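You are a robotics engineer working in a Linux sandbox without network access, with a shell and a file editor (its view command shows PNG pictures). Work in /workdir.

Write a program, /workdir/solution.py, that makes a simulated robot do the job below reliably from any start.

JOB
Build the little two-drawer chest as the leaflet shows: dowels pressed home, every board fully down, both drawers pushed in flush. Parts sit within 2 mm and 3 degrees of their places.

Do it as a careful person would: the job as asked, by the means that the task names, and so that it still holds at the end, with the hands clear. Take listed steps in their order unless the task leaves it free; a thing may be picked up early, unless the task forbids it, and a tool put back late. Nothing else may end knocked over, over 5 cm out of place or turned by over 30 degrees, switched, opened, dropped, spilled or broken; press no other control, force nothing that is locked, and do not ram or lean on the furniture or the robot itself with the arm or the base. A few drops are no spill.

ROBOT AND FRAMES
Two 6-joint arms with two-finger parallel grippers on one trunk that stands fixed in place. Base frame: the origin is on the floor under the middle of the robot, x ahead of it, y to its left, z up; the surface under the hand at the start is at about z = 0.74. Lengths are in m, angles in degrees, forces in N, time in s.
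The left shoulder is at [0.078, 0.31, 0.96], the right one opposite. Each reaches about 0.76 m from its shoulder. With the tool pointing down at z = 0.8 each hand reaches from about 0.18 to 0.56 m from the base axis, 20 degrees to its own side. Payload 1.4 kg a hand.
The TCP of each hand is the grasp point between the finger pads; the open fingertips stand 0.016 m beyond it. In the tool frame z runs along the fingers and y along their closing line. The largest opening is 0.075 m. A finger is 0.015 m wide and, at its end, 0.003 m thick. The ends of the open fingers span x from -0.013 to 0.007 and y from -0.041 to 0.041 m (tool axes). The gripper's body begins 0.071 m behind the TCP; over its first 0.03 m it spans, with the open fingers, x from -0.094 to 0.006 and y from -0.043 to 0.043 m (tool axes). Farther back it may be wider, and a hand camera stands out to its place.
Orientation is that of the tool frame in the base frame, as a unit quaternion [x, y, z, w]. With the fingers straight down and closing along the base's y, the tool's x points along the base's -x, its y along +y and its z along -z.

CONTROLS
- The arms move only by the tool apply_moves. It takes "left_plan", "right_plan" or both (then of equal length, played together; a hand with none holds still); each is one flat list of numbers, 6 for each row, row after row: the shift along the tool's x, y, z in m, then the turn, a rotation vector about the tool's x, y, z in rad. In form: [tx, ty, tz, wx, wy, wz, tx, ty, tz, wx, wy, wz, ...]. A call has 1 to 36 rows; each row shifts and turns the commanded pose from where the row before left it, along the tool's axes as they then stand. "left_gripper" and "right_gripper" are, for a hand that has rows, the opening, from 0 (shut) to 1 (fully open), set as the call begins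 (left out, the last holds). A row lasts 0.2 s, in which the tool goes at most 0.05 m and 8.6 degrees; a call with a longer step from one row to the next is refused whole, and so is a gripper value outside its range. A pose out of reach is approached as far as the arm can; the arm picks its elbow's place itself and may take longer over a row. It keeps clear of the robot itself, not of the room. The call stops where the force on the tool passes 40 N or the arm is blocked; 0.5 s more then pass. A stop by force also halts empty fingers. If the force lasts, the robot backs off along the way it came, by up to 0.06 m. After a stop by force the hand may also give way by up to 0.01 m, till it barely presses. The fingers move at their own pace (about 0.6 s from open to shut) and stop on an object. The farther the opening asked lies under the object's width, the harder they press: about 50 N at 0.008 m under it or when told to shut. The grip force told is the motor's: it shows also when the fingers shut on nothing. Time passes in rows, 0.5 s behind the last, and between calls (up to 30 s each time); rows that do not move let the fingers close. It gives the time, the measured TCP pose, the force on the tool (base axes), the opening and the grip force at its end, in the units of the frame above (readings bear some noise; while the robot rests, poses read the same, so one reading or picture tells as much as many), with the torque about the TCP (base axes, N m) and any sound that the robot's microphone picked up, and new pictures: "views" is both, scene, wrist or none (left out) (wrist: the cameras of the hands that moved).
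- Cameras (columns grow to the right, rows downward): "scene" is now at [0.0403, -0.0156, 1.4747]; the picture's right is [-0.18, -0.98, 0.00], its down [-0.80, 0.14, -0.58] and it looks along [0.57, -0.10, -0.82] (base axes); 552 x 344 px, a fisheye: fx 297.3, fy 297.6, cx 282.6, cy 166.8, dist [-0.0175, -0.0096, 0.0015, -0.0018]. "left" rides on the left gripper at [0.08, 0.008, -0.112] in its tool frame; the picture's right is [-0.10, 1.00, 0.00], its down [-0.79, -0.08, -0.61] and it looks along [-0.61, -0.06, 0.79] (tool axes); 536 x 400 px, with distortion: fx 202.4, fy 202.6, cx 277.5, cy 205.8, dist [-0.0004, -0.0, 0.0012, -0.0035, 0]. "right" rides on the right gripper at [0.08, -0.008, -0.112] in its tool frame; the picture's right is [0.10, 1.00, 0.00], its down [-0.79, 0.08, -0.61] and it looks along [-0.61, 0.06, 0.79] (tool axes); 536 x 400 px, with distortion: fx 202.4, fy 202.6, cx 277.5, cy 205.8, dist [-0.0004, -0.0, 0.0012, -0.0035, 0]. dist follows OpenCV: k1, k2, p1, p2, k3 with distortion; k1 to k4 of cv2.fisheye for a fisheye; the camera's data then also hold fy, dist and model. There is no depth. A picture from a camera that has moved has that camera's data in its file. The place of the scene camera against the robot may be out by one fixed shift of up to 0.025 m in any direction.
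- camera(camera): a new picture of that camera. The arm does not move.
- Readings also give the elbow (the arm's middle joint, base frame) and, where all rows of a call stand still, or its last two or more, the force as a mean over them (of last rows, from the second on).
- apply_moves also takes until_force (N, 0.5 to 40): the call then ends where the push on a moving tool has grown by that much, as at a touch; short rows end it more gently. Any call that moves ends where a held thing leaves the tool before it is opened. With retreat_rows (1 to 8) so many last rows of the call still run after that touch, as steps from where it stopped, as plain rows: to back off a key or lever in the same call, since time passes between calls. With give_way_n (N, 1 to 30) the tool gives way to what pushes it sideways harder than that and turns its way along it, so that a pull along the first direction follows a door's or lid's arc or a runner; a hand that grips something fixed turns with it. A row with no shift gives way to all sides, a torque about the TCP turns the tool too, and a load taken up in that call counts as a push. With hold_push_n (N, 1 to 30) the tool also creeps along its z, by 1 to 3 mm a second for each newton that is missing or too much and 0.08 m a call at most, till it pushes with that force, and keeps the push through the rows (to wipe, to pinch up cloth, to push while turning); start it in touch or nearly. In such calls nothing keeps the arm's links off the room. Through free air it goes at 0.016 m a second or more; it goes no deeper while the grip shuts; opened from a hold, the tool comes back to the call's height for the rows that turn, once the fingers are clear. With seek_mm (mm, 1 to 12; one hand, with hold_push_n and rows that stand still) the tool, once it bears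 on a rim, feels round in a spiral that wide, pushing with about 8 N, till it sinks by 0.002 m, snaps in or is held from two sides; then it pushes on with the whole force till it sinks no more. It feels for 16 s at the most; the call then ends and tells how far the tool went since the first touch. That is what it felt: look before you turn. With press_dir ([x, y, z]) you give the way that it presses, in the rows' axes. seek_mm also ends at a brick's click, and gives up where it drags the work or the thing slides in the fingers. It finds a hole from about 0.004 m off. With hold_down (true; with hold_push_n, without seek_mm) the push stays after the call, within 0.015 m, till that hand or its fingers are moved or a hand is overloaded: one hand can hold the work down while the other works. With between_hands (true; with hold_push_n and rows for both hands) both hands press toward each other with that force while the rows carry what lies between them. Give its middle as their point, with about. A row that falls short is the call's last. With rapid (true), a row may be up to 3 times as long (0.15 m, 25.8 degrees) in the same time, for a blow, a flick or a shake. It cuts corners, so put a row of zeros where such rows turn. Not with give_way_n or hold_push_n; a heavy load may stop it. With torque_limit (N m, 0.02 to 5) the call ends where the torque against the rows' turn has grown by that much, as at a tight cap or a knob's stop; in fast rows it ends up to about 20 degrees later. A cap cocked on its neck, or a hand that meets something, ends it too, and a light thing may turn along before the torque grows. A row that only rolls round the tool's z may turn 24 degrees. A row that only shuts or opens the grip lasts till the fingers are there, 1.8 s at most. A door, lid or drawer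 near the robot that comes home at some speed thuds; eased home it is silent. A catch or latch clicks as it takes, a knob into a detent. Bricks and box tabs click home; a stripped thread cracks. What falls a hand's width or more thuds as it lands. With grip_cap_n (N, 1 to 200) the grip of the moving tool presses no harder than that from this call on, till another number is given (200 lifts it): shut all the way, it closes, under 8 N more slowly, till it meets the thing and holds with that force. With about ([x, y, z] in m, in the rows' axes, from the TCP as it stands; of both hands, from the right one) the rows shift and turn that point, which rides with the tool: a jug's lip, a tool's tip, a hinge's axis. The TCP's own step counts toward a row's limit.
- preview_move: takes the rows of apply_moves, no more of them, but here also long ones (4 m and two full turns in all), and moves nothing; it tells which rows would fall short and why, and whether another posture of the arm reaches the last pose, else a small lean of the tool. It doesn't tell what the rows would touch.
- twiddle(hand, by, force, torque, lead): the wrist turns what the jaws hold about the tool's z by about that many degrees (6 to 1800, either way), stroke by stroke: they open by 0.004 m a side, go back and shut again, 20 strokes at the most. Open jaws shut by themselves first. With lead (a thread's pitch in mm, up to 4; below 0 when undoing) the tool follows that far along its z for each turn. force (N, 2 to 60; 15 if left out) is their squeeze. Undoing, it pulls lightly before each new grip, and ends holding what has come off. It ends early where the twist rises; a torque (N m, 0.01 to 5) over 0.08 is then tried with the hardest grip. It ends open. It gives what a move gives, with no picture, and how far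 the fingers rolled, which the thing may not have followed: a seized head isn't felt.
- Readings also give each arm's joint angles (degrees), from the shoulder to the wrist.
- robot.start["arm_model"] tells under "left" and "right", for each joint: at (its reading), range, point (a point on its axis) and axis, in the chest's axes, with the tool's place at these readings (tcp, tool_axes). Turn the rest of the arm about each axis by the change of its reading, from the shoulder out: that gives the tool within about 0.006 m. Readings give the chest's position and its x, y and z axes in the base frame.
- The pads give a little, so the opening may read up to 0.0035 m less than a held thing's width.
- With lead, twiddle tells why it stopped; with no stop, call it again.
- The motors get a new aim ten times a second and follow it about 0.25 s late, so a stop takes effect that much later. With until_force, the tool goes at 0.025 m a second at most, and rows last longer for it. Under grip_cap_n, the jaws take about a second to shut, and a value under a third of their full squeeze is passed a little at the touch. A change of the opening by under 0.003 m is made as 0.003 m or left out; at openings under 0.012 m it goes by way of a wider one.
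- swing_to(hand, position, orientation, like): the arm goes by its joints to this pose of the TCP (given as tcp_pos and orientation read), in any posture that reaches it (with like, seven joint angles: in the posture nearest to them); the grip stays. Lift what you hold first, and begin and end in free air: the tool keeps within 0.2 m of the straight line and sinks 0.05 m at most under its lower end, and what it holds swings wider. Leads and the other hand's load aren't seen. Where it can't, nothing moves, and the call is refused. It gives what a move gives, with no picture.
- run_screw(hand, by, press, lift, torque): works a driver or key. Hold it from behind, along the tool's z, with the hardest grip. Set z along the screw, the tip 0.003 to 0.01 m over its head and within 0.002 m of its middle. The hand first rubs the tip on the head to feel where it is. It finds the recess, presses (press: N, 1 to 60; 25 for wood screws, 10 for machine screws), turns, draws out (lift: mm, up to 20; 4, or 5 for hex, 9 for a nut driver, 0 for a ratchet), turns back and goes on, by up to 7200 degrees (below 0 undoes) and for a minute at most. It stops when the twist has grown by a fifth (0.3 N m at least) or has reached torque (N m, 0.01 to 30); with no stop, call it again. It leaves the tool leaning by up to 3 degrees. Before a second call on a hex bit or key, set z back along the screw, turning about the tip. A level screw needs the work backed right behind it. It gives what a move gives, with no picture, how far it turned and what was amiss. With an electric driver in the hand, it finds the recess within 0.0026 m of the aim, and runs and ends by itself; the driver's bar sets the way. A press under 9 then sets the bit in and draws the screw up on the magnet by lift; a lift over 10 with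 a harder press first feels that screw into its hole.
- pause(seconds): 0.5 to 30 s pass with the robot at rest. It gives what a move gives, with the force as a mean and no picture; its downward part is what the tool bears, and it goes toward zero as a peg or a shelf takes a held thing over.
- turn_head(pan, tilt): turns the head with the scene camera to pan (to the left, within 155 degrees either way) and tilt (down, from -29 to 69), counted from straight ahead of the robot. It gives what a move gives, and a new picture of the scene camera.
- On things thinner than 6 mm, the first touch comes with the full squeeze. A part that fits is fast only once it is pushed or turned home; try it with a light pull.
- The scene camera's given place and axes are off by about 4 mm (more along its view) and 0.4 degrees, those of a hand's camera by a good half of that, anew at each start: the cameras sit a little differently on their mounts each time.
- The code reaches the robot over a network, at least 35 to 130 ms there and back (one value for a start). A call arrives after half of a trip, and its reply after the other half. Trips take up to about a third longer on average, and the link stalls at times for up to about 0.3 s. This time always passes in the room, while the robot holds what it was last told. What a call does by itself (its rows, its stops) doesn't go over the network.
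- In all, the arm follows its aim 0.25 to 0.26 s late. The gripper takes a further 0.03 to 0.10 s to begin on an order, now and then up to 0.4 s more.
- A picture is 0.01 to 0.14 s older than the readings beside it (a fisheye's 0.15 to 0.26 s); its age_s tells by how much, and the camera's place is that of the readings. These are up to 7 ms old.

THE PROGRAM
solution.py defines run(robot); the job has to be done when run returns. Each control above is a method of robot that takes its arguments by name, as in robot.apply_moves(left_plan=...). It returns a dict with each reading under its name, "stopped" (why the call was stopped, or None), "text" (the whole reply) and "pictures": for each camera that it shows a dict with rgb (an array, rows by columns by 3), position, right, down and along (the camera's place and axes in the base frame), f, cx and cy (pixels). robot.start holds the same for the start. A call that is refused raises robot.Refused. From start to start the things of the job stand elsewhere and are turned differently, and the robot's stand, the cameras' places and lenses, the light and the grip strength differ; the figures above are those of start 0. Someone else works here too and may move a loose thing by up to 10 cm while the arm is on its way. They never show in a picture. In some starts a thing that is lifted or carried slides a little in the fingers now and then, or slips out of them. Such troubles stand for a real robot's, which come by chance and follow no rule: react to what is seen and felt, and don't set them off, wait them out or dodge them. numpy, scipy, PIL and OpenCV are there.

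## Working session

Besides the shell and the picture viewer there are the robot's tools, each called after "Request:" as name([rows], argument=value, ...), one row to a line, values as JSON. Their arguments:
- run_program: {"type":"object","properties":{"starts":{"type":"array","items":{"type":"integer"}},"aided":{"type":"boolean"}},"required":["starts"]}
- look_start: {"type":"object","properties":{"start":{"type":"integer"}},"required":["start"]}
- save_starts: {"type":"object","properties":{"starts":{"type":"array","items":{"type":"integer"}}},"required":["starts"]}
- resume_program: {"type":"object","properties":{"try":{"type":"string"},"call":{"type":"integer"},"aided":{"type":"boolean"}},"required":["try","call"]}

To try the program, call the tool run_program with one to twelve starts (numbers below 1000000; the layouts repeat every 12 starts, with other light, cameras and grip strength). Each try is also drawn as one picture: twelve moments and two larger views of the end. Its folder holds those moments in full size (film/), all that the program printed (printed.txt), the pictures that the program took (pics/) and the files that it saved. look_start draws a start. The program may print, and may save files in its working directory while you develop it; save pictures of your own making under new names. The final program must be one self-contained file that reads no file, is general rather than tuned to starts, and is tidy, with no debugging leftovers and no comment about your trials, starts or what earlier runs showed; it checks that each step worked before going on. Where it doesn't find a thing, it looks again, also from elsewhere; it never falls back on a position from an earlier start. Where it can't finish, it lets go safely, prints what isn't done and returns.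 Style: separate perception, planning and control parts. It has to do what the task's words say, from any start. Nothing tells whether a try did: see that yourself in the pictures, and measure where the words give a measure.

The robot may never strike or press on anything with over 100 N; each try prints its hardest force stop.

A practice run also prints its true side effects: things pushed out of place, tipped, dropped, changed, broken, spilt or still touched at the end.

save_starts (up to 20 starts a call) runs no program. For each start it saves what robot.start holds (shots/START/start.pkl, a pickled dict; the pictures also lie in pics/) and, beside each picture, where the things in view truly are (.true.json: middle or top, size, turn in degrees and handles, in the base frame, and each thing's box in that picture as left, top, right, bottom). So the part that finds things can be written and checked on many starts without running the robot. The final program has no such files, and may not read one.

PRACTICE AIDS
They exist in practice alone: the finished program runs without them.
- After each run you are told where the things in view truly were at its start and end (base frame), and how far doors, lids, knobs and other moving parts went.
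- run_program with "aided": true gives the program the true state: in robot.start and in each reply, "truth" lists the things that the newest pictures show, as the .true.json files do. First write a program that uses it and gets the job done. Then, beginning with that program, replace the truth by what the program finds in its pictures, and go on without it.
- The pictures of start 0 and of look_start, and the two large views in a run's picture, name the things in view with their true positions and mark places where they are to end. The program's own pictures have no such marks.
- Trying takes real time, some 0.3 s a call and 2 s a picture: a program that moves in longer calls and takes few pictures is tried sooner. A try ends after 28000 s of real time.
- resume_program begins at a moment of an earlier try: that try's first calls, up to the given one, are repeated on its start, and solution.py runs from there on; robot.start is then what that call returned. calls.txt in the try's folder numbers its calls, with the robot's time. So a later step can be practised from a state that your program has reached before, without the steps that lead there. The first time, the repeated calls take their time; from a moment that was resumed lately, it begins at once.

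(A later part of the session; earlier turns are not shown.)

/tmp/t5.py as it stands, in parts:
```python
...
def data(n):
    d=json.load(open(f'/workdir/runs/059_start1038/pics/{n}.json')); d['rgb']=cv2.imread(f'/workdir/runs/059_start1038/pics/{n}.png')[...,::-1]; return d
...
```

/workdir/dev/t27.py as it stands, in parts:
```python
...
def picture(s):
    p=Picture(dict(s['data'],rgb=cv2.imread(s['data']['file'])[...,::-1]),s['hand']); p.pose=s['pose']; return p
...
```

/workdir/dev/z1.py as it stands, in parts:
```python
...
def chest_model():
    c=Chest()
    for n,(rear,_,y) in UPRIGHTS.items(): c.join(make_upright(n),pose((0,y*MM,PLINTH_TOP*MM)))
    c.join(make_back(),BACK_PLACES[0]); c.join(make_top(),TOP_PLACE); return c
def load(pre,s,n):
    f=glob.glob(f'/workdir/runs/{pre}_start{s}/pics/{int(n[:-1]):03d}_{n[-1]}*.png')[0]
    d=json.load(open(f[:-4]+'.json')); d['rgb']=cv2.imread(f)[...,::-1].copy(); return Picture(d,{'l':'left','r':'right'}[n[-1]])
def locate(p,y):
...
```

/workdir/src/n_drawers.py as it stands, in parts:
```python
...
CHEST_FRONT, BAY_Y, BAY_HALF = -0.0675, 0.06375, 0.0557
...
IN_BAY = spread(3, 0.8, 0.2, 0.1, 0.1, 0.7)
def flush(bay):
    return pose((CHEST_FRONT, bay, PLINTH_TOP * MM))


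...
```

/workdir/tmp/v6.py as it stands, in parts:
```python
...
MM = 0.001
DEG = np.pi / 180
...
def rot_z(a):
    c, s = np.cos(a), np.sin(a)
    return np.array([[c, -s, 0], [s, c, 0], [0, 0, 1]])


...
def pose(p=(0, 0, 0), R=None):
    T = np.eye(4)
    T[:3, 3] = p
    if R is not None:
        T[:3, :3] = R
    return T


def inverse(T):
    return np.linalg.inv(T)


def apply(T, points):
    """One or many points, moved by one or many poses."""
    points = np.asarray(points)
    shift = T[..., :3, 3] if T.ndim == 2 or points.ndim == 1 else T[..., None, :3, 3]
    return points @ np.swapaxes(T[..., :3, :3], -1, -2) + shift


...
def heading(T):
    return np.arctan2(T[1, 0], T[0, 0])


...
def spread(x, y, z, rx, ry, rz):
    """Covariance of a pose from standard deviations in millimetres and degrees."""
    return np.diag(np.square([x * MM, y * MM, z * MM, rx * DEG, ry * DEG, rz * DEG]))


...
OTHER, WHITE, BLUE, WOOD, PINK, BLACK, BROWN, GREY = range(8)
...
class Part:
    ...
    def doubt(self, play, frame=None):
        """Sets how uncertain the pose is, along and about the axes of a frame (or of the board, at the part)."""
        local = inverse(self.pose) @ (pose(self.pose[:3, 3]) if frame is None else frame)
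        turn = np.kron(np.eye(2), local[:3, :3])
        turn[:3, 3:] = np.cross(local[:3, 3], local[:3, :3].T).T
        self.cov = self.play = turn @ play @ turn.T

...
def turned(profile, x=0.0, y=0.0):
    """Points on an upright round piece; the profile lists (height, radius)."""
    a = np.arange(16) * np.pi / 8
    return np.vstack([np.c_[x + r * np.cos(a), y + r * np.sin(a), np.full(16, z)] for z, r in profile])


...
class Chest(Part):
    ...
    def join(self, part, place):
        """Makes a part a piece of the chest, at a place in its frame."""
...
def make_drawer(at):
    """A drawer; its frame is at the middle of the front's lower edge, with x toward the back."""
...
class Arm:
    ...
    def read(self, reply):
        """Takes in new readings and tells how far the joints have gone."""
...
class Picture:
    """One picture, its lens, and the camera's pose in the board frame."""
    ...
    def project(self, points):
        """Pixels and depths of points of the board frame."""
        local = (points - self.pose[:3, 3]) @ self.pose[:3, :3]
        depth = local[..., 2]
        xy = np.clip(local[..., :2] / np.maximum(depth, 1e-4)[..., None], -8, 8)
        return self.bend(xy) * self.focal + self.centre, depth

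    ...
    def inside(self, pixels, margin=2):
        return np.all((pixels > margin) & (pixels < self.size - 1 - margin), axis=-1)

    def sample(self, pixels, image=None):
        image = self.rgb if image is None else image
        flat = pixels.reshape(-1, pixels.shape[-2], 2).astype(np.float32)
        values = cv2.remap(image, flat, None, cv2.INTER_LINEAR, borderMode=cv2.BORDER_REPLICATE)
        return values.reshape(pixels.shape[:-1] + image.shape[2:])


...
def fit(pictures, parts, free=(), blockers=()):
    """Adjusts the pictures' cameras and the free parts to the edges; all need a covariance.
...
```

View /tmp/a.png

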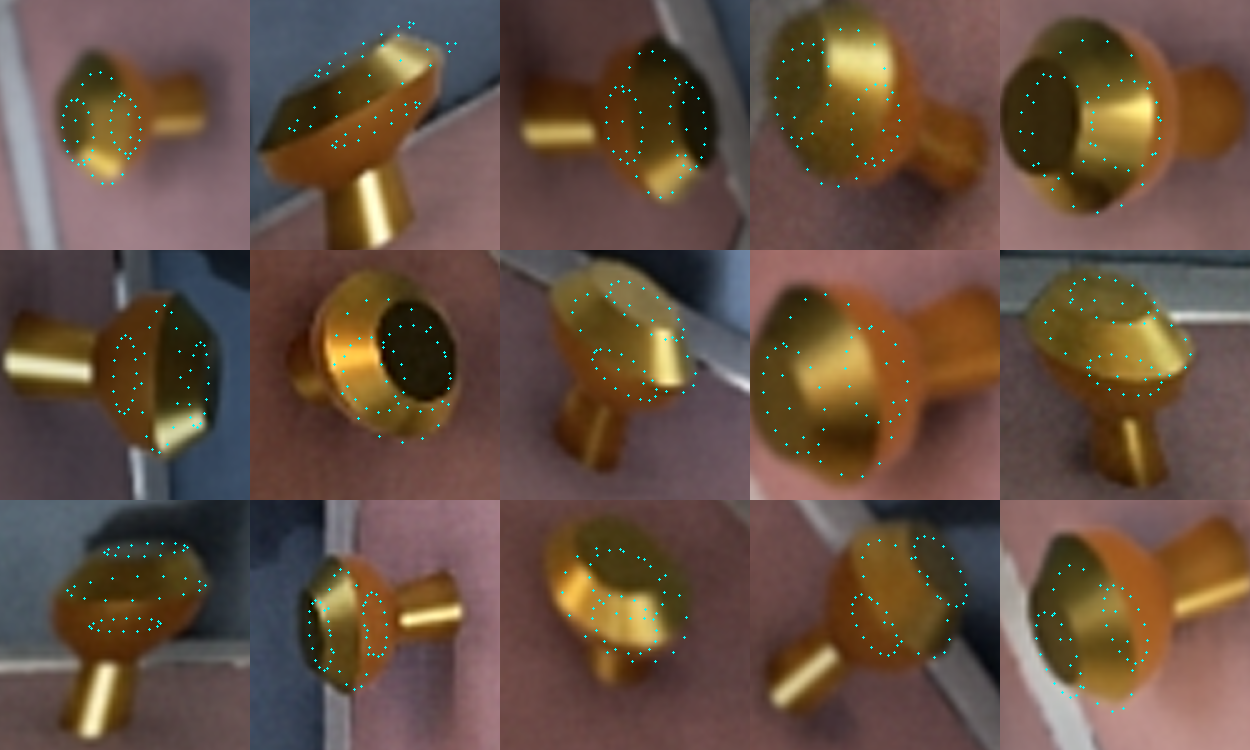

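```bash
cd /workdir; cat > dev/z6.py <<'EOF'
import os
os.environ['OMP_NUM_THREADS']=os.environ['OPENBLAS_NUM_THREADS']='1'
import sys,pickle
exec(open('/workdir/dev/z1.py').read().split("if __name__")[0])
from scipy.optimize import minimize
res=pickle.load(open('/tmp/dr2.pkl','rb')); data={(str(d['s']),d['n']):d for d in pickle.load(open('/tmp/dr.pkl','rb'))}
C=chest_model(); C.pose=np.eye(4)
Z=4
def brass(rgb): return (rgb[...,1]-rgb[...,2])/(rgb.sum(axis=-1)+20)
S=[]
for r in res:
    d=data[r['s'],r['n']]; p=load(d['pre'],r['s'],r['n']); p.pose=d['cam']
    p.cov=spread(1,1,1,.3,.3,.3); dd=[make_drawer(flush(b)) for b in (-BAY_Y,BAY_Y)]
    fit([p],[C],(),dd)
    T=flush((2*r['k']-1)*BAY_Y); c,dep=p.project(apply(T,np.array([-0.011,0,0.04])))
    h=int(p.focal[0]*0.02/np.linalg.norm(apply(T,np.array([-0.011,0,0.04]))-p.pose[:3,3])*1.5)+3
    if not p.inside(c,h*0.7): continue
    o=c-h; M=np.array([[Z,0,-o[0]*Z],[0,Z,-o[1]*Z]]); im=cv2.warpAffine(p.rgb,M,(2*h*Z,2*h*Z),flags=cv2.INTER_LINEAR,borderMode=cv2.BORDER_REPLICATE)
    p.rgb=None; p.outline=None
    S.append(dict(r,p=p,T=T,o=o,im=im))
pickle.dump([{k:(v.__dict__ if k=='p' else v) for k,v in s.items()} for s in S],open('/tmp/dr3.pkl','wb')); print(len(S))
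ims=[cv2.resize(np.clip(brass(s['im'])*700+60,0,255).astype(np.uint8),(100,100)) for s in S if s['kind']!='after']
ims+=[cv2.resize(np.clip(brass(s['im'])*700+60,0,255).astype(np.uint8),(100,100)) for s in S if s['kind']=='after'][::4]
while len(ims)%12: ims.append(ims[0]*0)
cv2.imwrite('/tmp/a.png',np.vstack([np.hstack(ims[i:i+12]) for i in range(0,len(ims),12)]))
EOF
time python3 dev/z6.py
```

```text
255
real	0m6.591s
user	0m6.237s
sys	0m0.340s
```

View /tmp/a.png

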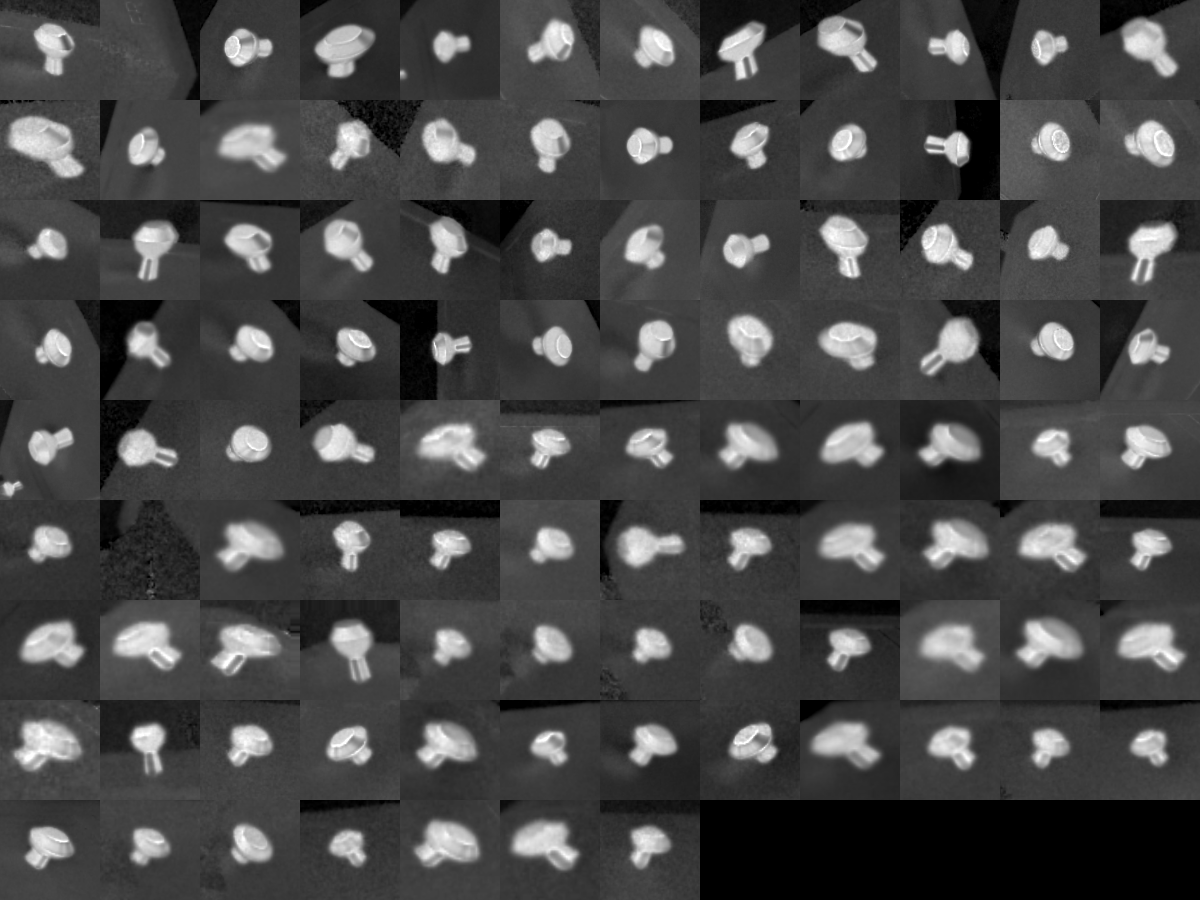

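```bash
cd /workdir; cat > dev/z7.py <<'EOF'
import os
os.environ['OMP_NUM_THREADS']=os.environ['OPENBLAS_NUM_THREADS']='1'
import sys,pickle
exec(open('/workdir/dev/z1.py').read().split("if __name__")[0])
from scipy.optimize import minimize
S=pickle.load(open('/tmp/dr3.pkl','rb')); Z=4
def brass(rgb): return (rgb[...,1]-rgb[...,2])/(rgb.sum(axis=-1)+20)
for s in S:
    p=Picture.__new__(Picture); p.__dict__=s['p']; s['p']=p
    b=brass(s['im']); m=(b>np.median(b)+0.085).astype(np.uint8)
    n,lab,st,_=cv2.connectedComponentsWithStats(m)
    s['m']=(lab==1+np.argmax(st[1:,4])) if n>1 else m>0
    cs,_=cv2.findContours(s['m'].astype(np.uint8),cv2.RETR_EXTERNAL,cv2.CHAIN_APPROX_NONE); f=np.zeros_like(m); cv2.drawContours(f,cs,-1,1,-1); s['m']=f
def pieces(v):
    x0,r0,x1,r1,x2,r2,r3,z=v
    return [(turned(pr)[:,::-1]+[0,0,z])*MM for pr in ([(x0,r0),(x1,r1),(x2,r2)],[(x2,r2),(0,r3)])]
def sil(s,pc,T):
    m=np.zeros_like(s['m'])
    for pts in pc:
        px=(s['p'].project(apply(T,pts))[0]-s['o'])*Z
        cv2.fillConvexPoly(m,cv2.convexHull(np.round(px*16).astype(np.int32)),1,shift=4)
    return m
def trueT(s): return s['T']@pose((s['true'][0]*MM,(s['true'][1]-0.9*s['true'][2])*MM,0),rot_z(s['true'][2]*DEG))
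def iou(a,b): return (a&b).sum()/(a|b).sum()
v0=np.array([-20.5,5,-16.5,9.2,-11,3.2,4,40.])
pc=pieces(v0); G=[s for s in S if iou(s['m'],sil(s,pc,trueT(s)))>0.55]; print(len(G),len(S))
F=[s for s in G if s['kind']!='after']+[s for s in G if s['kind']=='after'][::6]
def cost(v):
    pc=pieces(v); return -np.mean([iou(s['m'],sil(s,pc,trueT(s))) for s in F])
r=minimize(cost,v0,method='Nelder-Mead',options=dict(maxfev=500,initial_simplex=np.vstack([v0,v0+0.7*np.eye(8)]))); print(r.x.round(2),r.fun)
pc=pieces(r.x)
def cen(m): y,x=np.nonzero(m); return np.array([x.mean(),y.mean()])/Z
for sy,spx in ((0.5,0.5),(0.8,0.4),(1.2,0.4),(2,0.3)):
  for s in G:
    m0=sil(s,pc,s['T']); c0=cen(m0); k=apply(s['T'],np.array([-0.013,0,0.04]))
    px=s['p'].project(k+np.vstack([np.zeros(3),MM*np.eye(3)]))[0]; J=(px[1:]-px[0]).T
    P=np.diag([4.,sy,0.25])**2; K=P@J.T@np.linalg.inv(J@P@J.T+spx**2*np.eye(2))
    s['x']=K@(cen(s['m'])-c0); s['sd']=np.sqrt((P-K@J@P)[0,0]); s['ratio']=s['m'].sum()/m0.sum()
  for kinds in (('first','second'),('after',)):
    R=[s for s in G if s['kind'] in kinds]; t=np.array([s['true'][0] for s in R]); v=np.array([s['x'][0] for s in R]); e=v-t; e0=np.array([s['e0'][0] for s in R])
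    print(sy,spx,kinds,len(R),f'bias {e.mean():.2f} std {e.std():.2f} max {np.abs(e-e.mean()).max():.2f} slope {np.polyfit(t,v,1)[0]:.2f} corr {np.corrcoef(t,v)[0,1]:.2f} (e0 {np.corrcoef(t,e0)[0,1]:.2f}) sd {np.mean([s["sd"] for s in R]):.2f}', np.linalg.lstsq(np.c_[v,e0,np.ones(len(v))],t,rcond=None)[0].round(2))
  if sy==0.8:
    for s in sorted((s for s in G if s['kind']!='after'),key=lambda s:s['true'][0]): print(s['s'],s['n'],s['true'].round(1),s['x'].round(1),round(s['sd'],2),round(s['ratio'],2),round(s['e0'][0],1))
print('rejected',[(s['s'],s['n'],s['kind'],round(s['m'].sum()/sil(s,pc,s['T']).sum(),2)) for s in S if not any(s is g for g in G)])
EOF
time python3 dev/z7.py
```

```text
242 255
[-20.71   4.74 -15.71   9.87  -6.63   4.35   4.41  37.51] -0.8795657563198601
0.5 0.5 ('first', 'second') 50 bias 0.08 std 0.60 max 1.83 slope 0.75 corr 0.68 (e0 0.48) sd 0.43 [0.56 0.14 0.09]
0.5 0.5 ('after',) 192 bias 0.03 std 0.71 max 2.33 slope 0.57 corr 0.53 (e0 0.49) sd 0.61 [0.36 0.38 0.24]
0.8 0.4 ('first', 'second') 50 bias 0.07 std 0.52 max 1.28 slope 0.69 corr 0.72 (e0 0.48) sd 0.39 [0.74 0.04 0.02]
0.8 0.4 ('after',) 192 bias 0.07 std 0.58 max 2.10 slope 0.63 corr 0.64 (e0 0.49) sd 0.57 [0.55 0.24 0.13]
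1054 979r [-1.7 -0.3  1.9] [-0.4 -0.2 -0. ] 0.54 1.03 -0.8
1052 879r [-1.6  0.3 -1.7] [-0.2  1.3  0. ] 0.31 0.91 -1.4
1048 1143l [-1.3 -0.7  1.3] [-1.5 -0.9  0.2] 0.37 0.95 -0.6
1036 1063l [-1.1 -0.2  1.1] [-0.4 -2.  -0.1] 0.23 0.84 -0.4
1041 1015l [-1.   0.6 -1.3] [-0.6 -0.   0. ] 0.72 1.02 -0.9
1050 913l [-1.  -0.6  1.1] [-1.4 -1.   0.2] 0.45 0.97 -1.1
1071 869l [-0.7  0.1  1.7] [-1.5 -0.8  0.1] 0.33 1.03 -1.2
1044 927r [-0.6  0.7  1.2] [-0.2 -2.2 -0.2] 0.58 1.05 -0.8
1035 870l [-0.5 -0.5  0.7] [-0.1 -2.  -0. ] 0.31 0.97 0.2
1055 972r [-0.2  0.7  0.2] [-1.3 -1.7  0.1] 0.65 1.09 -1.3
1047 970l [-0.2  0.5 -0.6] [ 0.6  0.3 -0. ] 0.44 1.05 0.1
1046 1097l [-0.2  0.1 -0.4] [-0.1  0.  -0. ] 0.28 0.99 -0.3
1036 1146r [-0.   1.3 -0.9] [-0.4  1.5  0. ] 0.22 1.01 -1.3
1069 989l [-0.   0.3 -0.2] [ 0.6  0.4 -0.2] 0.38 0.99 -0.1
1049 861r [-0.  -0.2  0.1] [ 0.2 -0.8 -0. ] 0.26 1.0 -0.6
1035 951l [-0.   0.1 -0.3] [0.5 1.4 0. ] 0.42 1.01 -0.0
1037 1269l [-0.  -0.2 -0.4] [ 0.8 -0.   0. ] 0.42 0.99 0.5
1051 1156l [0.1 0.1 0. ] [0.5 1.2 0. ] 0.49 1.0 0.0
1053 859r [ 0.1  0.8 -1. ] [0.5 1.3 0. ] 0.48 1.0 -0.5
1048 1050l [ 0.2 -0.3  0.3] [ 0.  -0.7 -0. ] 0.39 0.93 -0.3
1040 1005r [0.3 0.3 0.6] [ 0.1 -1.2 -0. ] 0.28 1.0 -0.8
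1033 991l [0.3 0.2 0.2] [ 0.2 -0.5  0. ] 0.44 1.03 1.0
1055 1073r [ 0.3  0.2 -0.8] [ 0.4 -0.1  0. ] 0.55 1.07 -0.1
1038 1004l [0.3 0.3 0.9] [ 0.9 -0.1  0. ] 0.22 0.95 -0.4
1038 1113r [0.3 0.3 0.9] [ 0.6 -0.3  0. ] 0.27 0.99 -0.1
1068 1080l [0.4 0.2 0.4] [ 1.1 -0.7 -0. ] 0.22 0.91 0.4
1045 941r [ 0.4 -0.2  0.4] [ 0.7 -0.6 -0.1] 0.56 0.94 -1.0
1052 963l [ 0.4 -0.1  0.3] [ 0.3 -0.9 -0. ] 0.49 1.03 -0.5
1045 1029l [ 0.4 -0.7 -0.6] [ 0.8  0.4 -0. ] 0.22 0.88 -0.0
1041 930r [ 0.5  0.2 -0.3] [ 0.4 -0.6 -0. ] 0.32 0.98 -0.3
1032 1030r [ 0.5  0.2 -0.8] [0.8 1.6 0. ] 0.3 0.87 -0.7
1069 893l [ 0.5 -0.2  0.8] [ 0.2 -0.5  0. ] 0.33 0.97 0.0
1050 1007l [ 0.5 -0.1  0.1] [ 0.9 -0.5  0. ] 0.22 0.86 0.6
1037 1189r [ 0.5 -0.7  0.6] [ 0.5 -0.   0. ] 0.32 0.97 -0.0
1049 945r [ 0.5 -0.7  1.1] [ 0.4 -1.1  0. ] 0.27 0.99 -0.3
1070 1076l [ 0.8 -0.7  0.8] [ 0.6 -1.3  0. ] 0.24 0.95 -0.1
1042 876l [0.8 0.3 0.8] [-0.  -0.2  0. ] 0.36 1.03 -0.5
1039 906l [ 0.8 -0.1  0.3] [0.2 0.  0. ] 0.47 1.0 -0.2
1039 993l [ 0.8 -0.1  0.3] [ 0.5 -0.2  0. ] 0.52 0.93 0.1
1040 1087l [ 0.8 -0.2 -0.4] [ 0.5  0.7 -0. ] 0.26 0.96 -0.7
1054 1077r [ 0.8  1.2 -0.1] [0.1 0.8 0. ] 0.38 0.95 -0.4
1047 905r [0.8 0.  0.4] [ 0.3 -1.5 -0. ] 0.27 1.02 -0.6
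1034 1174r [ 0.8 -0.1  0.6] [ 1.3 -1.2 -0.1] 0.39 0.98 -0.3
1034 1240l [ 0.8  0.4 -0.4] [ 0.9  0.1 -0.1] 0.54 1.0 -0.6
1043 1147r [ 0.8  0.1 -0.6] [ 0.7 -0.2 -0. ] 0.23 0.97 -0.0
1046 1014l [ 0.8  0.6 -0.4] [ 0.7  0.3 -0. ] 0.41 1.0 0.4
1044 1005r [0.9 0.2 0.2] [ 0.6 -1.  -0.1] 0.56 1.06 -0.1
1053 949l [1.1 0.2 0. ] [ 0.7  0.5 -0. ] 0.3 0.96 0.3
1042 943r [ 1.3 -0.2  0.8] [ 0.5  1.1 -0. ] 0.67 1.06 -0.4
1070 1160r [ 1.3 -0.2  0.8] [ 1.8 -0.7 -0.1] 0.78 1.06 1.4
1.2 0.4 ('first', 'second') 50 bias 0.06 std 0.49 max 1.31 slope 0.66 corr 0.74 (e0 0.48) sd 0.41 [ 0.82  0.01 -0.01]
1.2 0.4 ('after',) 192 bias 0.09 std 0.54 max 1.94 slope 0.65 corr 0.69 (e0 0.49) sd 0.60 [0.64 0.17 0.07]
2 0.3 ('first', 'second') 50 bias 0.05 std 0.48 max 1.34 slope 0.62 corr 0.74 (e0 0.48) sd 0.37 [ 0.88 -0.   -0.02]
2 0.3 ('after',) 192 bias 0.11 std 0.52 max 1.77 slope 0.68 corr 0.71 (e0 0.49) sd 0.52 [0.67 0.15 0.04]
rejected [('1033', '905l', 'first', np.float64(0.0)), ('1037', '1269l', 'after', np.float64(0.01)), ('1037', '1281r', 'after', np.float64(0.22)), ('1041', '1028r', 'after', np.float64(0.17)), ('1045', '1044r', 'after', np.float64(0.42)), ('1045', '1047r', 'after', np.float64(0.71)), ('1048', '1143l', 'after', np.float64(0.89)), ('1049', '958r', 'after', np.float64(0.22)), ('1051', '1168r', 'after', np.float64(0.57)), ('1068', '1157r', 'second', np.float64(1.05)), ('1069', '989l', 'after', np.float64(0.86)), ('1069', '1002r', 'after', np.float64(0.0)), ('1070', '1160r', 'after', np.float64(0.18))]
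real	0m6.452s
user	0m6.399s
sys	0m0.112s
```

```bash
cd /workdir; python3 - <<'EOF'
s=open('dev/z7.py').read()
s=s.replace("x0,r0,x1,r1,x2,r2,r3,z=v","x0,r0,x1,r1,x2,r2,r3,r4,z=v").replace("[(x2,r2),(0,r3)]","[(x2,r3),(0,r4)]")
s=s.replace("v0=np.array([-20.5,5,-16.5,9.2,-11,3.2,4,40.])","v0=np.array([-20.5,5,-16,9.8,-10.5,5,3.3,4.2,37.5])").replace("np.eye(8)","np.eye(9)").replace("maxfev=500","maxfev=900")
s=s.replace("((0.5,0.5),(0.8,0.4),(1.2,0.4),(2,0.3))","((0.8,0.4),(1.2,0.4),(2,0.3),(1.5,0.3))").replace("if sy==0.8:","if 0:")
s+='''
for key in sorted({(s['s'],s['k']) for s in G},key=lambda k:next(s['true'][0] for s in G if (s['s'],s['k'])==k)):
    R=[s for s in G if (s['s'],s['k'])==key]
    print(key,R[0]['true'].round(1),' '.join(f"{s['kind'][0]}{s['x'][0]:.1f}({s['e0'][0]:.1f})" for s in R))
'''
open('dev/z8.py','w').write(s)
EOF
time python3 dev/z8.py
```

```text
247 255
[-20.55   4.73 -15.87   9.78 -10.5    7.07   4.41   4.36  37.46] -0.8764324431264934
0.8 0.4 ('first', 'second') 51 bias 0.02 std 0.64 max 2.78 slope 0.68 corr 0.62 (e0 0.48) sd 0.40 [0.48 0.2  0.16]
0.8 0.4 ('after',) 196 bias 0.06 std 0.66 max 3.93 slope 0.64 corr 0.59 (e0 0.47) sd 0.57 [0.44 0.23 0.16]
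1.2 0.4 ('first', 'second') 51 bias 0.00 std 0.65 max 3.16 slope 0.64 corr 0.60 (e0 0.48) sd 0.42 [0.45 0.24 0.19]
1.2 0.4 ('after',) 196 bias 0.09 std 0.63 max 3.97 slope 0.67 corr 0.62 (e0 0.47) sd 0.60 [0.5  0.18 0.11]
2 0.3 ('first', 'second') 51 bias -0.01 std 0.68 max 3.46 slope 0.60 corr 0.56 (e0 0.48) sd 0.38 [0.41 0.29 0.21]
2 0.3 ('after',) 196 bias 0.12 std 0.62 max 4.07 slope 0.70 corr 0.64 (e0 0.47) sd 0.52 [0.51 0.17 0.09]
1.5 0.3 ('first', 'second') 51 bias -0.00 std 0.67 max 3.37 slope 0.62 corr 0.58 (e0 0.48) sd 0.37 [0.42 0.27 0.2 ]
1.5 0.3 ('after',) 196 bias 0.11 std 0.62 max 4.06 slope 0.69 corr 0.64 (e0 0.47) sd 0.51 [0.51 0.17 0.09]
rejected [('1033', '905l', 'first', np.float64(0.0)), ('1037', '1269l', 'after', np.float64(0.01)), ('1037', '1281r', 'after', np.float64(0.22)), ('1041', '1028r', 'after', np.float64(0.17)), ('1045', '1044r', 'after', np.float64(0.42)), ('1049', '958r', 'after', np.float64(0.22)), ('1069', '1002r', 'after', np.float64(0.0)), ('1070', '1160r', 'after', np.float64(0.18))]
('1054', 0) [-1.7 -0.3  1.9] f-0.4(-0.8) a-1.4(0.5) a-1.1(-2.0) a-1.1(-1.2)
('1052', 0) [-1.6  0.3 -1.7] f-0.2(-1.4) a-0.7(-0.9) a-0.7(-0.7) a-1.1(-0.7) a-1.2(-0.8)
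('1048', 1) [-1.3 -0.7  1.3] s-1.3(-0.6) a-0.6(-1.0) a-0.7(-1.4) a-1.2(-1.2) a-1.2(-0.9)
('1036', 0) [-1.1 -0.2  1.1] f-0.5(-0.4) a-1.0(-0.3) a-0.8(-1.1) a-1.0(-1.1) a0.3(-0.7)
('1041', 1) [-1.   0.6 -1.3] s-0.6(-0.9) a-0.8(-1.2) a0.1(-1.2) a-1.5(-0.8) a-1.4(-1.6)
('1050', 0) [-1.  -0.6  1.1] f-1.1(-1.1) a-0.9(-1.5) a-0.7(-1.1) a-0.8(-0.9) a-0.2(-0.9)
('1071', 0) [-0.7  0.1  1.7] s-1.4(-1.2) a-1.3(-1.0) a-0.5(-1.4) a-0.6(-1.4) a-0.6(-1.0)
('1038', 1) [-0.7  0.8 -1.1] a-0.8(-0.5) a-0.3(-0.8) a-0.2(-1.0)
('1044', 0) [-0.6  0.7  1.2] f-0.4(-0.8) a-0.8(-1.5) a-0.7(-1.2) a-0.9(-1.4) a-0.4(-1.2)
('1035', 0) [-0.5 -0.5  0.7] f-0.1(0.2) a0.0(-0.5) a0.4(0.2) a0.2(0.1) a0.5(-0.0)
('1055', 0) [-0.2  0.7  0.2] f-0.8(-1.3) a0.2(-0.5) a0.5(-0.8) a0.5(-0.5)
('1047', 1) [-0.2  0.5 -0.6] s0.5(0.1) a0.3(-0.4) a0.9(-0.1)
('1046', 0) [-0.2  0.1 -0.4] s-0.1(-0.3) a0.2(-0.4) a0.6(-0.3) a0.5(-0.3)
('1036', 1) [-0.   1.3 -0.9] s-0.5(-1.3) a0.0(-0.4) a0.2(-0.7) a-1.5(-1.0)
('1032', 0) [-0.  -0.3  0.2] a0.5(0.1) a0.4(-0.3) a0.3(-0.6) a0.3(0.1)
('1069', 1) [-0.   0.3 -0.2] s0.3(-0.1) a0.4(-0.4) a0.4(-1.2) a0.2(-0.7) a0.2(-0.5) a1.7(-1.1)
('1049', 0) [-0.  -0.2  0.1] f0.1(-0.6) a0.2(-0.2) a0.3(-0.1) a0.1(-0.5) a1.2(-1.7)
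('1035', 1) [-0.   0.1 -0.3] s0.6(-0.0) a0.6(0.3) a0.8(0.5)
('1037', 1) [-0.  -0.2 -0.4] s0.8(0.5) a0.8(0.3) a0.8(-0.1) a0.2(-0.1) a0.3(-0.1)
('1051', 1) [0.1 0.1 0. ] s0.6(0.0) a0.6(0.2) a0.8(-0.1) a0.4(-0.6) a0.5(-0.7) a-0.4(-0.5)
('1051', 0) [ 0.1 -0.4  0. ] a-1.6(-2.2) a-1.1(-2.2) a-3.8(-2.3) a0.6(-1.5)
('1053', 0) [ 0.1  0.8 -1. ] f0.5(-0.5) a0.6(0.4) a0.4(-0.0) a0.5(-0.2) a0.4(-0.5) a0.6(-0.6)
('1048', 0) [ 0.2 -0.3  0.3] f-0.0(-0.3) a0.6(0.7) a0.7(0.6) a0.3(-0.3) a1.0(-0.9)
('1040', 0) [0.3 0.3 0.6] f0.1(-0.8) a0.7(-0.4) a0.3(-0.1) a0.4(0.1) a0.7(0.2) a0.7(-0.1)
('1039', 1) [ 0.3 -0.6  0.3] a0.6(-0.0) a-0.2(-0.8) a-0.3(-0.6)
('1055', 1) [ 0.3  0.2 -0.8] s0.5(-0.1) a0.6(-0.2) a0.5(-0.3) a-0.1(0.5) a0.6(-1.0)
('1033', 1) [0.3 0.2 0.2] s0.3(1.0) a0.6(-0.4) a0.6(-0.1) a0.5(-0.0) a0.8(-0.4) a0.1(-0.7)
('1038', 0) [0.3 0.3 0.9] f0.9(-0.4) s0.6(-0.1) a0.9(0.5) a0.8(0.2) a0.8(0.1)
('1068', 1) [ 0.4  0.7 -0.6] s-2.9(-0.6) a0.6(0.3) a0.9(0.2)
('1068', 0) [0.4 0.2 0.4] f1.0(0.4) a0.7(-0.1) a0.9(-0.6) a0.6(0.0) a0.8(-0.2)
('1045', 0) [ 0.4 -0.2  0.4] f0.6(-1.0) a0.9(1.3) a0.4(-0.3) a0.3(0.2) a0.9(0.2)
('1052', 1) [ 0.4 -0.1  0.3] s0.3(-0.5) a0.8(-0.0) a0.9(0.3)
('1045', 1) [ 0.4 -0.7 -0.6] s0.8(-0.0) a0.7(-0.3) a1.4(0.0) a0.0(0.1) a-0.1(-0.6) a2.8(0.2)
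('1041', 0) [ 0.5  0.2 -0.3] f0.4(-0.3) a0.3(0.4) a0.4(0.4) a0.6(-1.0) a0.8(0.2)
('1032', 1) [ 0.5  0.2 -0.8] s0.8(-0.7) a0.6(0.1) a0.6(-0.1) a0.7(-0.8)
('1069', 0) [ 0.5 -0.2  0.8] f0.2(0.0) a0.4(0.5) a0.2(-0.5) a0.9(-0.8)
('1050', 1) [ 0.5 -0.1  0.1] s0.9(0.6) a2.0(0.1) a0.5(-0.3)
('1037', 0) [ 0.5 -0.7  0.6] f0.5(-0.0) a-0.0(-0.3) a1.3(-0.2)
('1049', 1) [ 0.5 -0.7  1.1] s0.4(-0.3) a0.5(-0.2) a0.6(-0.4) a0.2(0.1) a0.9(-0.3)
('1070', 1) [ 0.8 -0.7  0.8] f0.6(-0.1) a0.6(-0.1) a0.6(-0.2) a0.2(-0.3) a1.1(-0.5)
('1033', 0) [ 0.8  0.7 -0.8] a2.1(0.1) a0.2(-1.6) a0.4(-0.3)
('1042', 1) [0.8 0.3 0.8] f-0.1(-0.5) a0.2(-0.3) a0.4(-0.1)
('1039', 0) [ 0.8 -0.1  0.3] f0.3(-0.2) s0.6(0.1) a0.4(-0.3) a0.3(-0.2) a0.5(-0.4)
('1071', 1) [ 0.8 -0.3  0.7] a0.7(-0.8) a0.7(0.0) a1.1(0.1) a0.3(-0.4)
('1040', 1) [ 0.8 -0.2 -0.4] s0.4(-0.7) a0.6(0.3) a0.6(0.3)
('1054', 1) [ 0.8  1.2 -0.1] s0.2(-0.4) a0.7(0.5)
('1047', 0) [0.8 0.  0.4] f0.3(-0.6) a-0.3(0.1) a0.9(0.1) a0.7(0.3) a1.0(0.2)
('1034', 1) [ 0.8  0.4 -0.4] s0.8(-0.6) a0.9(-0.0) a0.8(-0.3) a0.3(-0.6) a0.2(-0.5) a0.7(-1.0)
('1043', 0) [ 0.8 -0.4  0.4] a0.3(-0.1) a0.1(0.1)
('1034', 0) [ 0.8 -0.1  0.6] f1.2(-0.3) a0.7(-0.2) a0.9(-0.1) a0.6(-0.7)
('1043', 1) [ 0.8  0.1 -0.6] s0.7(-0.0) a0.5(0.2) a0.7(0.3) a0.7(0.3) a0.5(-0.9)
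('1046', 1) [ 0.8  0.6 -0.4] f0.6(0.4) a0.7(-0.0) a0.7(-0.6) a0.2(-0.1) a0.3(-0.2)
('1044', 1) [0.9 0.2 0.2] s0.5(-0.1) a0.6(0.2) a1.4(0.0) a0.9(-1.0) a0.7(-0.2)
('1053', 1) [1.1 0.2 0. ] s0.7(0.3) a0.6(-0.2) a-0.3(-0.7)
('1042', 0) [ 1.3 -0.2  0.8] s0.6(-0.4) a0.4(0.1) a0.8(-0.1) a0.7(0.2) a1.1(0.3)
('1070', 0) [ 1.3 -0.2  0.8] s1.6(1.4) a0.6(0.4) a0.7(-0.6) a0.5(-0.3) a1.6(-0.2)
real	0m5.935s
user	0m5.849s
sys	0m0.144s
```

```bash
cd /workdir; cat > /tmp/knob.py <<'EOF'
KNOB_HEIGHT = 37.5
KNOB = [turned(profile)[:, ::-1] + [0, 0, KNOB_HEIGHT] for profile in ([(-20.6, 4.7), (-15.8, 9.8), (-10, 6.4)], [(-10, 4.4), (0, 4.4)])]
def knob_depth(picture, place):
    """How much deeper than a place a drawer is by the brass of its knob, and the variance of that; None if the knob hardly shows."""
    zoom, middle = 4, apply(place, KNOB[0].mean(axis=0) * MM)
    outlines = [picture.project(apply(place, points * MM))[0] for points in KNOB]
    low, high = np.vstack(outlines).min(axis=0), np.vstack(outlines).max(axis=0)
    if not picture.inside(np.array([low, high]), 4).all():
        return None
    low, high = low - 0.4 * (high - low).max(), high + 0.4 * (high - low).max()
    pixels = np.stack(np.meshgrid(*(np.arange(a, b, 1 / zoom) for a, b in zip(low, high))), axis=-1)
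    rgb = picture.sample(pixels)
    yellow = (rgb[..., 1] - rgb[..., 2]) / (rgb.sum(axis=-1) + 20)
    patches, _ = cv2.findContours(np.uint8(yellow > np.median(yellow) + 0.085), cv2.RETR_EXTERNAL, cv2.CHAIN_APPROX_NONE)
    seen, wanted = np.zeros((2, *yellow.shape), np.uint8)
    cv2.drawContours(seen, sorted(patches, key=cv2.contourArea)[-1:], -1, 1, -1)
    for outline in outlines:
        cv2.fillConvexPoly(wanted, cv2.convexHull(np.int32(np.round((outline - low) * zoom * 16))), 1, shift=4)
    if not 0.82 < seen.sum() / wanted.sum() < 1.15:
        return None
    moved = picture.project(middle + np.vstack([np.zeros(3), MM * place[:3, :3].T]))[0]
    slope, prior = (moved[1:] - moved[0]).T, np.diag([4, 1.5, 0.25]) ** 2
    gain = prior @ slope.T @ np.linalg.inv(slope @ prior @ slope.T + 0.35 ** 2 * np.eye(2))
    shift = gain @ (pixels[seen > 0].mean(axis=0) - pixels[wanted > 0].mean(axis=0))
    return shift[0] * MM, (prior - gain @ slope @ prior)[0, 0] * MM ** 2, shift[1], seen.sum() / wanted.sum()
EOF
cat > dev/z9.py <<'EOF'
import os
os.environ['OMP_NUM_THREADS']=os.environ['OPENBLAS_NUM_THREADS']='1'
import sys,pickle
exec(open('/workdir/dev/z1.py').read().split("if __name__")[0]); exec(open('/tmp/knob.py').read())
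res=pickle.load(open('/tmp/dr2.pkl','rb')); data={(str(d['s']),d['n']):d for d in pickle.load(open('/tmp/dr.pkl','rb'))}
C=chest_model(); C.pose=np.eye(4)
def mk(at,kind):
    d=make_drawer(at)
    if kind: d.rounds=[(k*MM,WOOD) for k in KNOB[:kind]]
    return d
def both(p,k):
    out=[]
    for kind in (0,1,2):
        dd=[mk(flush(b),kind) for b in (-BAY_Y,BAY_Y)]; tw=dd[k]; tw.doubt(IN_BAY); r=copy.copy(p); r.cov=spread(1,1,1,.3,.3,.3)
        fit([r],[C,tw],[tw],[dd[1-k]]); kd=knob_depth(r,flush((2*k-1)*BAY_Y))
        out+=[(tw.pose[0,3]-CHEST_FRONT)*1e3,heading(tw.pose)/DEG]+([kd[0]*1e3,np.sqrt(kd[1])*1e3,kd[2],kd[3]] if kd else [np.nan]*4)
    return out
def work(r):
    d=data[r['s'],r['n']]; p=load(d['pre'],r['s'],r['n']); p.pose=d['cam']; return both(p,r['k'])
if __name__=='__main__':
    from multiprocessing import Pool
    with Pool(2) as pool: V=np.array(pool.map(work,res,8))
    T=np.array([r['true'] for r in res]); ins=np.array([r['kind']!='after' for r in res])
    for m,name in ((ins,'inspect'),(~ins,'after')):
        for kind in range(3):
            for lab,v,t in (('edge',V[:,6*kind],T[:,0]),('knob',V[:,6*kind+2],T[:,0]),('mean',(V[:,6*kind]+V[:,6*kind+2])/2,T[:,0]),('skew',V[:,6*kind+1],T[:,2])):
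                ok=m&np.isfinite(v); e=v[ok]-t[ok]
                print(name,kind,lab,ok.sum(),f'bias {e.mean():.2f} std {e.std():.2f} max {np.abs(e-e.mean()).max():.2f} slope {np.polyfit(t[ok],v[ok],1)[0]:.2f} corr {np.corrcoef(t[ok],v[ok])[0,1]:.2f}')
    for a in "061/1058/1298l/0.2/0 061/1058/1383l/0.2/0 061/1058/1390r/0.2/0 061/1058/1392r/0.2/0 061/1063/990l/0.168/1 061/1063/990l/0.168/0 061/1063/937r/0.168/0 061/1063/992l/0.168/1 061/1064/900r/-0.015/0 061/1064/975l/-0.015/0 061/1064/982r/-0.015/0 061/1064/984r/-0.015/0".split():
        pre,s,n,y,k=a.split('/'); sc,q,c,dd=locate(load(pre,s,n),float(y)); q.pose=inverse(c.pose)@q.pose
        print(a,round(sc),np.round(both(q,int(k)),1).reshape(3,6).tolist())
EOF
time python3 dev/z9.py
```

```text
inspect 0 edge 53 bias -0.50 std 0.66 max 1.38 slope 0.37 corr 0.46
inspect 0 knob 51 bias -0.02 std 0.67 max 3.41 slope 0.66 corr 0.59
inspect 0 mean 51 bias -0.27 std 0.58 max 1.97 slope 0.52 corr 0.61
inspect 0 skew 53 bias -0.06 std 0.66 max 1.69 slope 0.55 corr 0.58
inspect 1 edge 53 bias -0.38 std 0.63 max 1.99 slope 0.48 corr 0.54
inspect 1 knob 51 bias -0.00 std 0.63 max 2.99 slope 0.66 corr 0.62
inspect 1 mean 51 bias -0.19 std 0.60 max 2.50 slope 0.57 corr 0.61
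inspect 1 skew 53 bias -0.18 std 0.71 max 2.43 slope 0.77 corr 0.64
inspect 2 edge 53 bias -0.37 std 0.64 max 1.99 slope 0.53 corr 0.55
inspect 2 knob 51 bias 0.00 std 0.64 max 2.98 slope 0.65 corr 0.61
inspect 2 mean 51 bias -0.18 std 0.60 max 2.49 slope 0.59 corr 0.61
inspect 2 skew 53 bias -0.27 std 0.77 max 2.53 slope 0.81 corr 0.62
after 0 edge 218 bias -0.55 std 0.69 max 2.81 slope 0.45 corr 0.48
after 0 knob 187 bias 0.05 std 0.52 max 1.96 slope 0.72 corr 0.73
after 0 mean 187 bias -0.23 std 0.52 max 1.90 slope 0.57 corr 0.69
after 0 skew 218 bias 0.10 std 0.73 max 2.64 slope 0.58 corr 0.57
after 1 edge 218 bias -0.40 std 0.56 max 1.82 slope 0.59 corr 0.65
after 1 knob 188 bias 0.06 std 0.52 max 1.96 slope 0.72 corr 0.73
after 1 mean 188 bias -0.16 std 0.49 max 1.82 slope 0.65 corr 0.73
after 1 skew 218 bias 0.12 std 0.76 max 1.92 slope 0.71 corr 0.60
after 2 edge 218 bias -0.41 std 0.57 max 1.76 slope 0.57 corr 0.64
after 2 knob 188 bias 0.06 std 0.51 max 1.96 slope 0.73 corr 0.73
after 2 mean 188 bias -0.17 std 0.49 max 1.81 slope 0.65 corr 0.74
after 2 skew 218 bias 0.13 std 0.83 max 1.95 slope 0.72 corr 0.57
061/1058/1298l/0.2/0 64 [[-1.1, 1.3, -1.3, 0.3, -1.1, 1.0], [-1.2, 1.3, -1.3, 0.3, -1.1, 1.0], [-1.1, 1.4, -1.2, 0.3, -1.1, 1.0]]
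061/1058/1383l/0.2/0 57 [[-0.4, 0.5, nan, nan, nan, nan], [-0.6, -0.3, nan, nan, nan, nan], [-0.6, -0.5, nan, nan, nan, nan]]
061/1058/1390r/0.2/0 49 [[-1.4, 0.7, -1.1, 0.7, -1.0, 1.1], [-1.6, 1.0, -1.1, 0.7, -1.0, 1.1], [-1.7, 1.0, -1.1, 0.7, -1.0, 1.1]]
061/1058/1392r/0.2/0 50 [[-1.5, 0.5, -0.8, 0.7, -1.0, 1.1], [-1.6, 0.9, -0.8, 0.7, -1.0, 1.1], [-1.7, 1.0, -0.8, 0.7, -0.9, 1.1]]
061/1063/990l/0.168/1 69 [[0.4, -1.0, 1.8, 0.3, 0.2, 1.0], [1.7, 1.2, 1.8, 0.3, 0.2, 1.0], [1.7, 1.1, 1.8, 0.3, 0.2, 1.0]]
061/1063/990l/0.168/0 69 [[-0.5, -0.8, 0.1, 0.3, 1.3, 1.0], [-0.3, -1.0, 0.1, 0.3, 1.3, 1.0], [-0.3, -1.0, 0.1, 0.3, 1.3, 1.0]]
061/1063/937r/0.168/0 73 [[-0.4, -0.2, 0.6, 0.6, 0.4, 1.0], [-0.5, 0.1, 0.6, 0.6, 0.5, 1.0], [-0.6, 0.3, 0.6, 0.6, 0.5, 1.0]]
061/1063/992l/0.168/1 57 [[1.2, -1.1, 1.9, 0.5, -0.4, 1.0], [1.0, -0.7, 1.9, 0.5, -0.4, 1.0], [1.0, -0.9, 1.9, 0.5, -0.3, 1.0]]
061/1064/900r/-0.015/0 35 [[-0.4, 0.8, -0.5, 0.7, -0.6, 1.1], [-0.5, 0.8, -0.4, 0.7, -0.6, 1.1], [-0.5, 0.8, -0.5, 0.7, -0.7, 1.1]]
061/1064/975l/-0.015/0 49 [[0.1, -0.6, -1.3, 0.5, -1.8, 1.0], [-1.5, 1.4, -1.5, 0.5, -1.4, 1.0], [-1.7, 1.4, -1.4, 0.5, -1.4, 1.0]]
061/1064/982r/-0.015/0 46 [[-1.5, 1.3, -0.9, 0.4, -0.6, 1.0], [-1.4, 1.3, -0.9, 0.4, -0.6, 1.0], [-1.4, 1.3, -0.9, 0.4, -0.6, 1.0]]
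061/1064/984r/-0.015/0 47 [[-1.5, 1.4, -1.1, 0.4, -0.7, 1.0], [-1.5, 1.4, -1.1, 0.4, -0.7, 1.0], [-1.4, 1.4, -1.1, 0.4, -0.6, 1.0]]
real	0m15.479s
user	0m24.981s
sys	0m0.489s
```

```bash
cd /workdir; for d in runs/061_start1056 runs/061_start1057 runs/061_start1066 runs/061_start1067 runs/062*; do echo $d $(stat -c %y $d/solution.py | cut -c12-19) $(stat -c %y $d/film.png | cut -c12-19) $(ls -tr $d/pics | head -1 | xargs -I{} stat -c %y $d/pics/{} | cut -c12-19); done; grep -n "\.rounds\|likeliest\|KNOB" src/*.py; grep -n "def grip" -A16 src/*.py; sed -n 415,430p src/d_vision.py; sed -n 122,130p src/b_kit.py
```

```text
runs/061_start1056 23:08:37 00:00:00 00:00:00
runs/061_start1057 23:08:36 00:00:00 00:00:00
runs/061_start1066 23:08:49 00:00:00 00:00:00
runs/061_start1067 23:08:49 00:00:00 00:00:00
runs/062_start1068 23:49:05 00:00:00 00:00:00
runs/062_start1069 23:49:05 00:00:00 00:00:00
runs/062_start1070 23:49:05 00:00:00 00:00:00
runs/062_start1071 23:49:05 00:00:00 00:00:00
src/b_kit.py:25:        self.rounds = [(points * MM, colour) for points, colour in rounds]
src/b_kit.py:101:        bare = [(points, colour) for points, colour in self.rounds
src/b_kit.py:103:        self.rounds = bare + [(apply(place, points), colour) for points, colour in part.rounds]
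src/d_vision.py:183:                groups = [(round_pieces(picture, apply(part.pose, points)), c) for points, c in part.rounds]
src/d_vision.py:222:        """The four likeliest edges across each piece: their offsets in pixels and their weights."""
src/d_vision.py:392:def likeliest(picture, part, others, starts, play):
src/f_search.py:187:    pixels, depth = picture.project(apply(dowel.pose, dowel.rounds[0][0]))
src/f_search.py:241:    pins = apply(places, np.array([points.mean(axis=0) for points, _ in part.rounds]))
src/f_search.py:250:    """Some unlike poses, the likeliest first, into which an upright may have fallen from where it was last; and their scores."""
src/g_grips.py:205:KNOB_GRIPS = Grips(0.028, [(pose((-0.016, 0, 0.039), tool_axes(0, tilt * DEG)) @ pose((0.004, 0, -0.009)), 0)
src/h_planner.py:413:        ends = np.vstack([apply(dowel.grip, dowel.rounds[0][0]), TIP_CORNERS])
src/n_drawers.py:100:        twin = likeliest(picture, drawer, self.world.besides(drawer), starts, spread(1, 0.8, 0.2, 0.1, 0.1, 0.4))
src/n_drawers.py:146:        choice = self.plan.either(KNOB_GRIPS, [drawer.pose, shifted(drawer.pose, (-0.012, 0, 0))], [drawer])
src/k_board.py:26:    def grip(self, hand, *widths):
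src/k_board.py-27-        """Shuts the fingers, and checks that they have stopped on something of one of these widths."""
src/k_board.py-28-        width = self.rig.set_fingers(hand, 0)
src/k_board.py-29-        if not any(max(wanted - 0.004, 0.001) < width < wanted + 0.0025 for wanted in widths):
src/k_board.py-30-            raise Trouble(f'the {hand} fingers have missed their hold')
src/k_board.py-31-        return width
src/k_board.py-32-
src/k_board.py-33-    def check_hold(self, part, doubt=IN_HAND):
src/k_board.py-34-        """Measures how a part sits in the fingers, even if it has swung round between them, as an onlooker shows best."""
src/k_board.py-35-        hand, grip = part.hand, part.grip
src/k_board.py-36-        part.doubt(doubt, self.rig.tool(hand))
src/k_board.py-37-        pictures = self.rig.look(hand)[0]
src/k_board.py-38-        if self.rig.arms[hand].width < 0.001:
src/k_board.py-39-            raise Trouble(f'the {part.name} has slipped from the fingers')
src/k_board.py-40-        looked, found = pictures[0].counts[part]
src/k_board.py-41-        if part.lost or part.boxes and len(pictures) > 1 and found < 0.68 * looked:
src/k_board.py-42-            tool = self.rig.tool(hand)
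    for part, (looked, found) in pictures[0].counts.items():
        missing = looked >= 25 and found < 0.3 * looked and all(picture.sound for picture in pictures)
        part.lost = bool(part.boxes) and part not in seen and (part.lost or missing)
    return seen


def foresee(picture, part, base, blockers):
    """How uncertain the corners of a part would be against a base, going by one picture that is yet to be taken."""
    outline = Outline(picture, [part, base], Solids([part, base, *blockers], bulk=False))
    noise = np.hypot(outline.noise, 0.3 * MM * np.linalg.norm(outline.slope, axis=1))
    J = outline.jacobian(part.pose) / (noise * np.where(outline.sides[:, 0] == outline.sides[:, 1], 2, 1))[:, None]
    prior = np.linalg.inv(part.play + spread(1.5, 1.5, 1.5, 0.5, 0.5, 0.5) * (1 if part.hand else 0.2))
    cov = sum(np.linalg.inv(J[outline.owner == i].T @ J[outline.owner == i] + prior) for i in (0, 1))
    levers = np.array([np.c_[np.eye(3), np.cross(np.eye(3), corner).T] for corner in part.shell(1.0)])
    return np.sqrt(np.einsum('nij,jk,nik->n', levers, cov, levers).mean())


def make_top():
    return Part('top', [(-67.4, 67.4, -134.8, 134.8, 0.3, 14.8, WHITE), (55.6, 67.4, -134.8, 134.8, 14.8, 40, WHITE)],
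                at=pose((-0.1, 0, 0.025)))


def make_drawer(at):
    """A drawer; its frame is at the middle of the front's lower edge, with x toward the back."""
```

```bash
cd /workdir; cp tmp/v7.py solution.py; python3 -c "import ast;ast.parse(open('solution.py').read());import solution;print('ok')"
```

```text
ok
```

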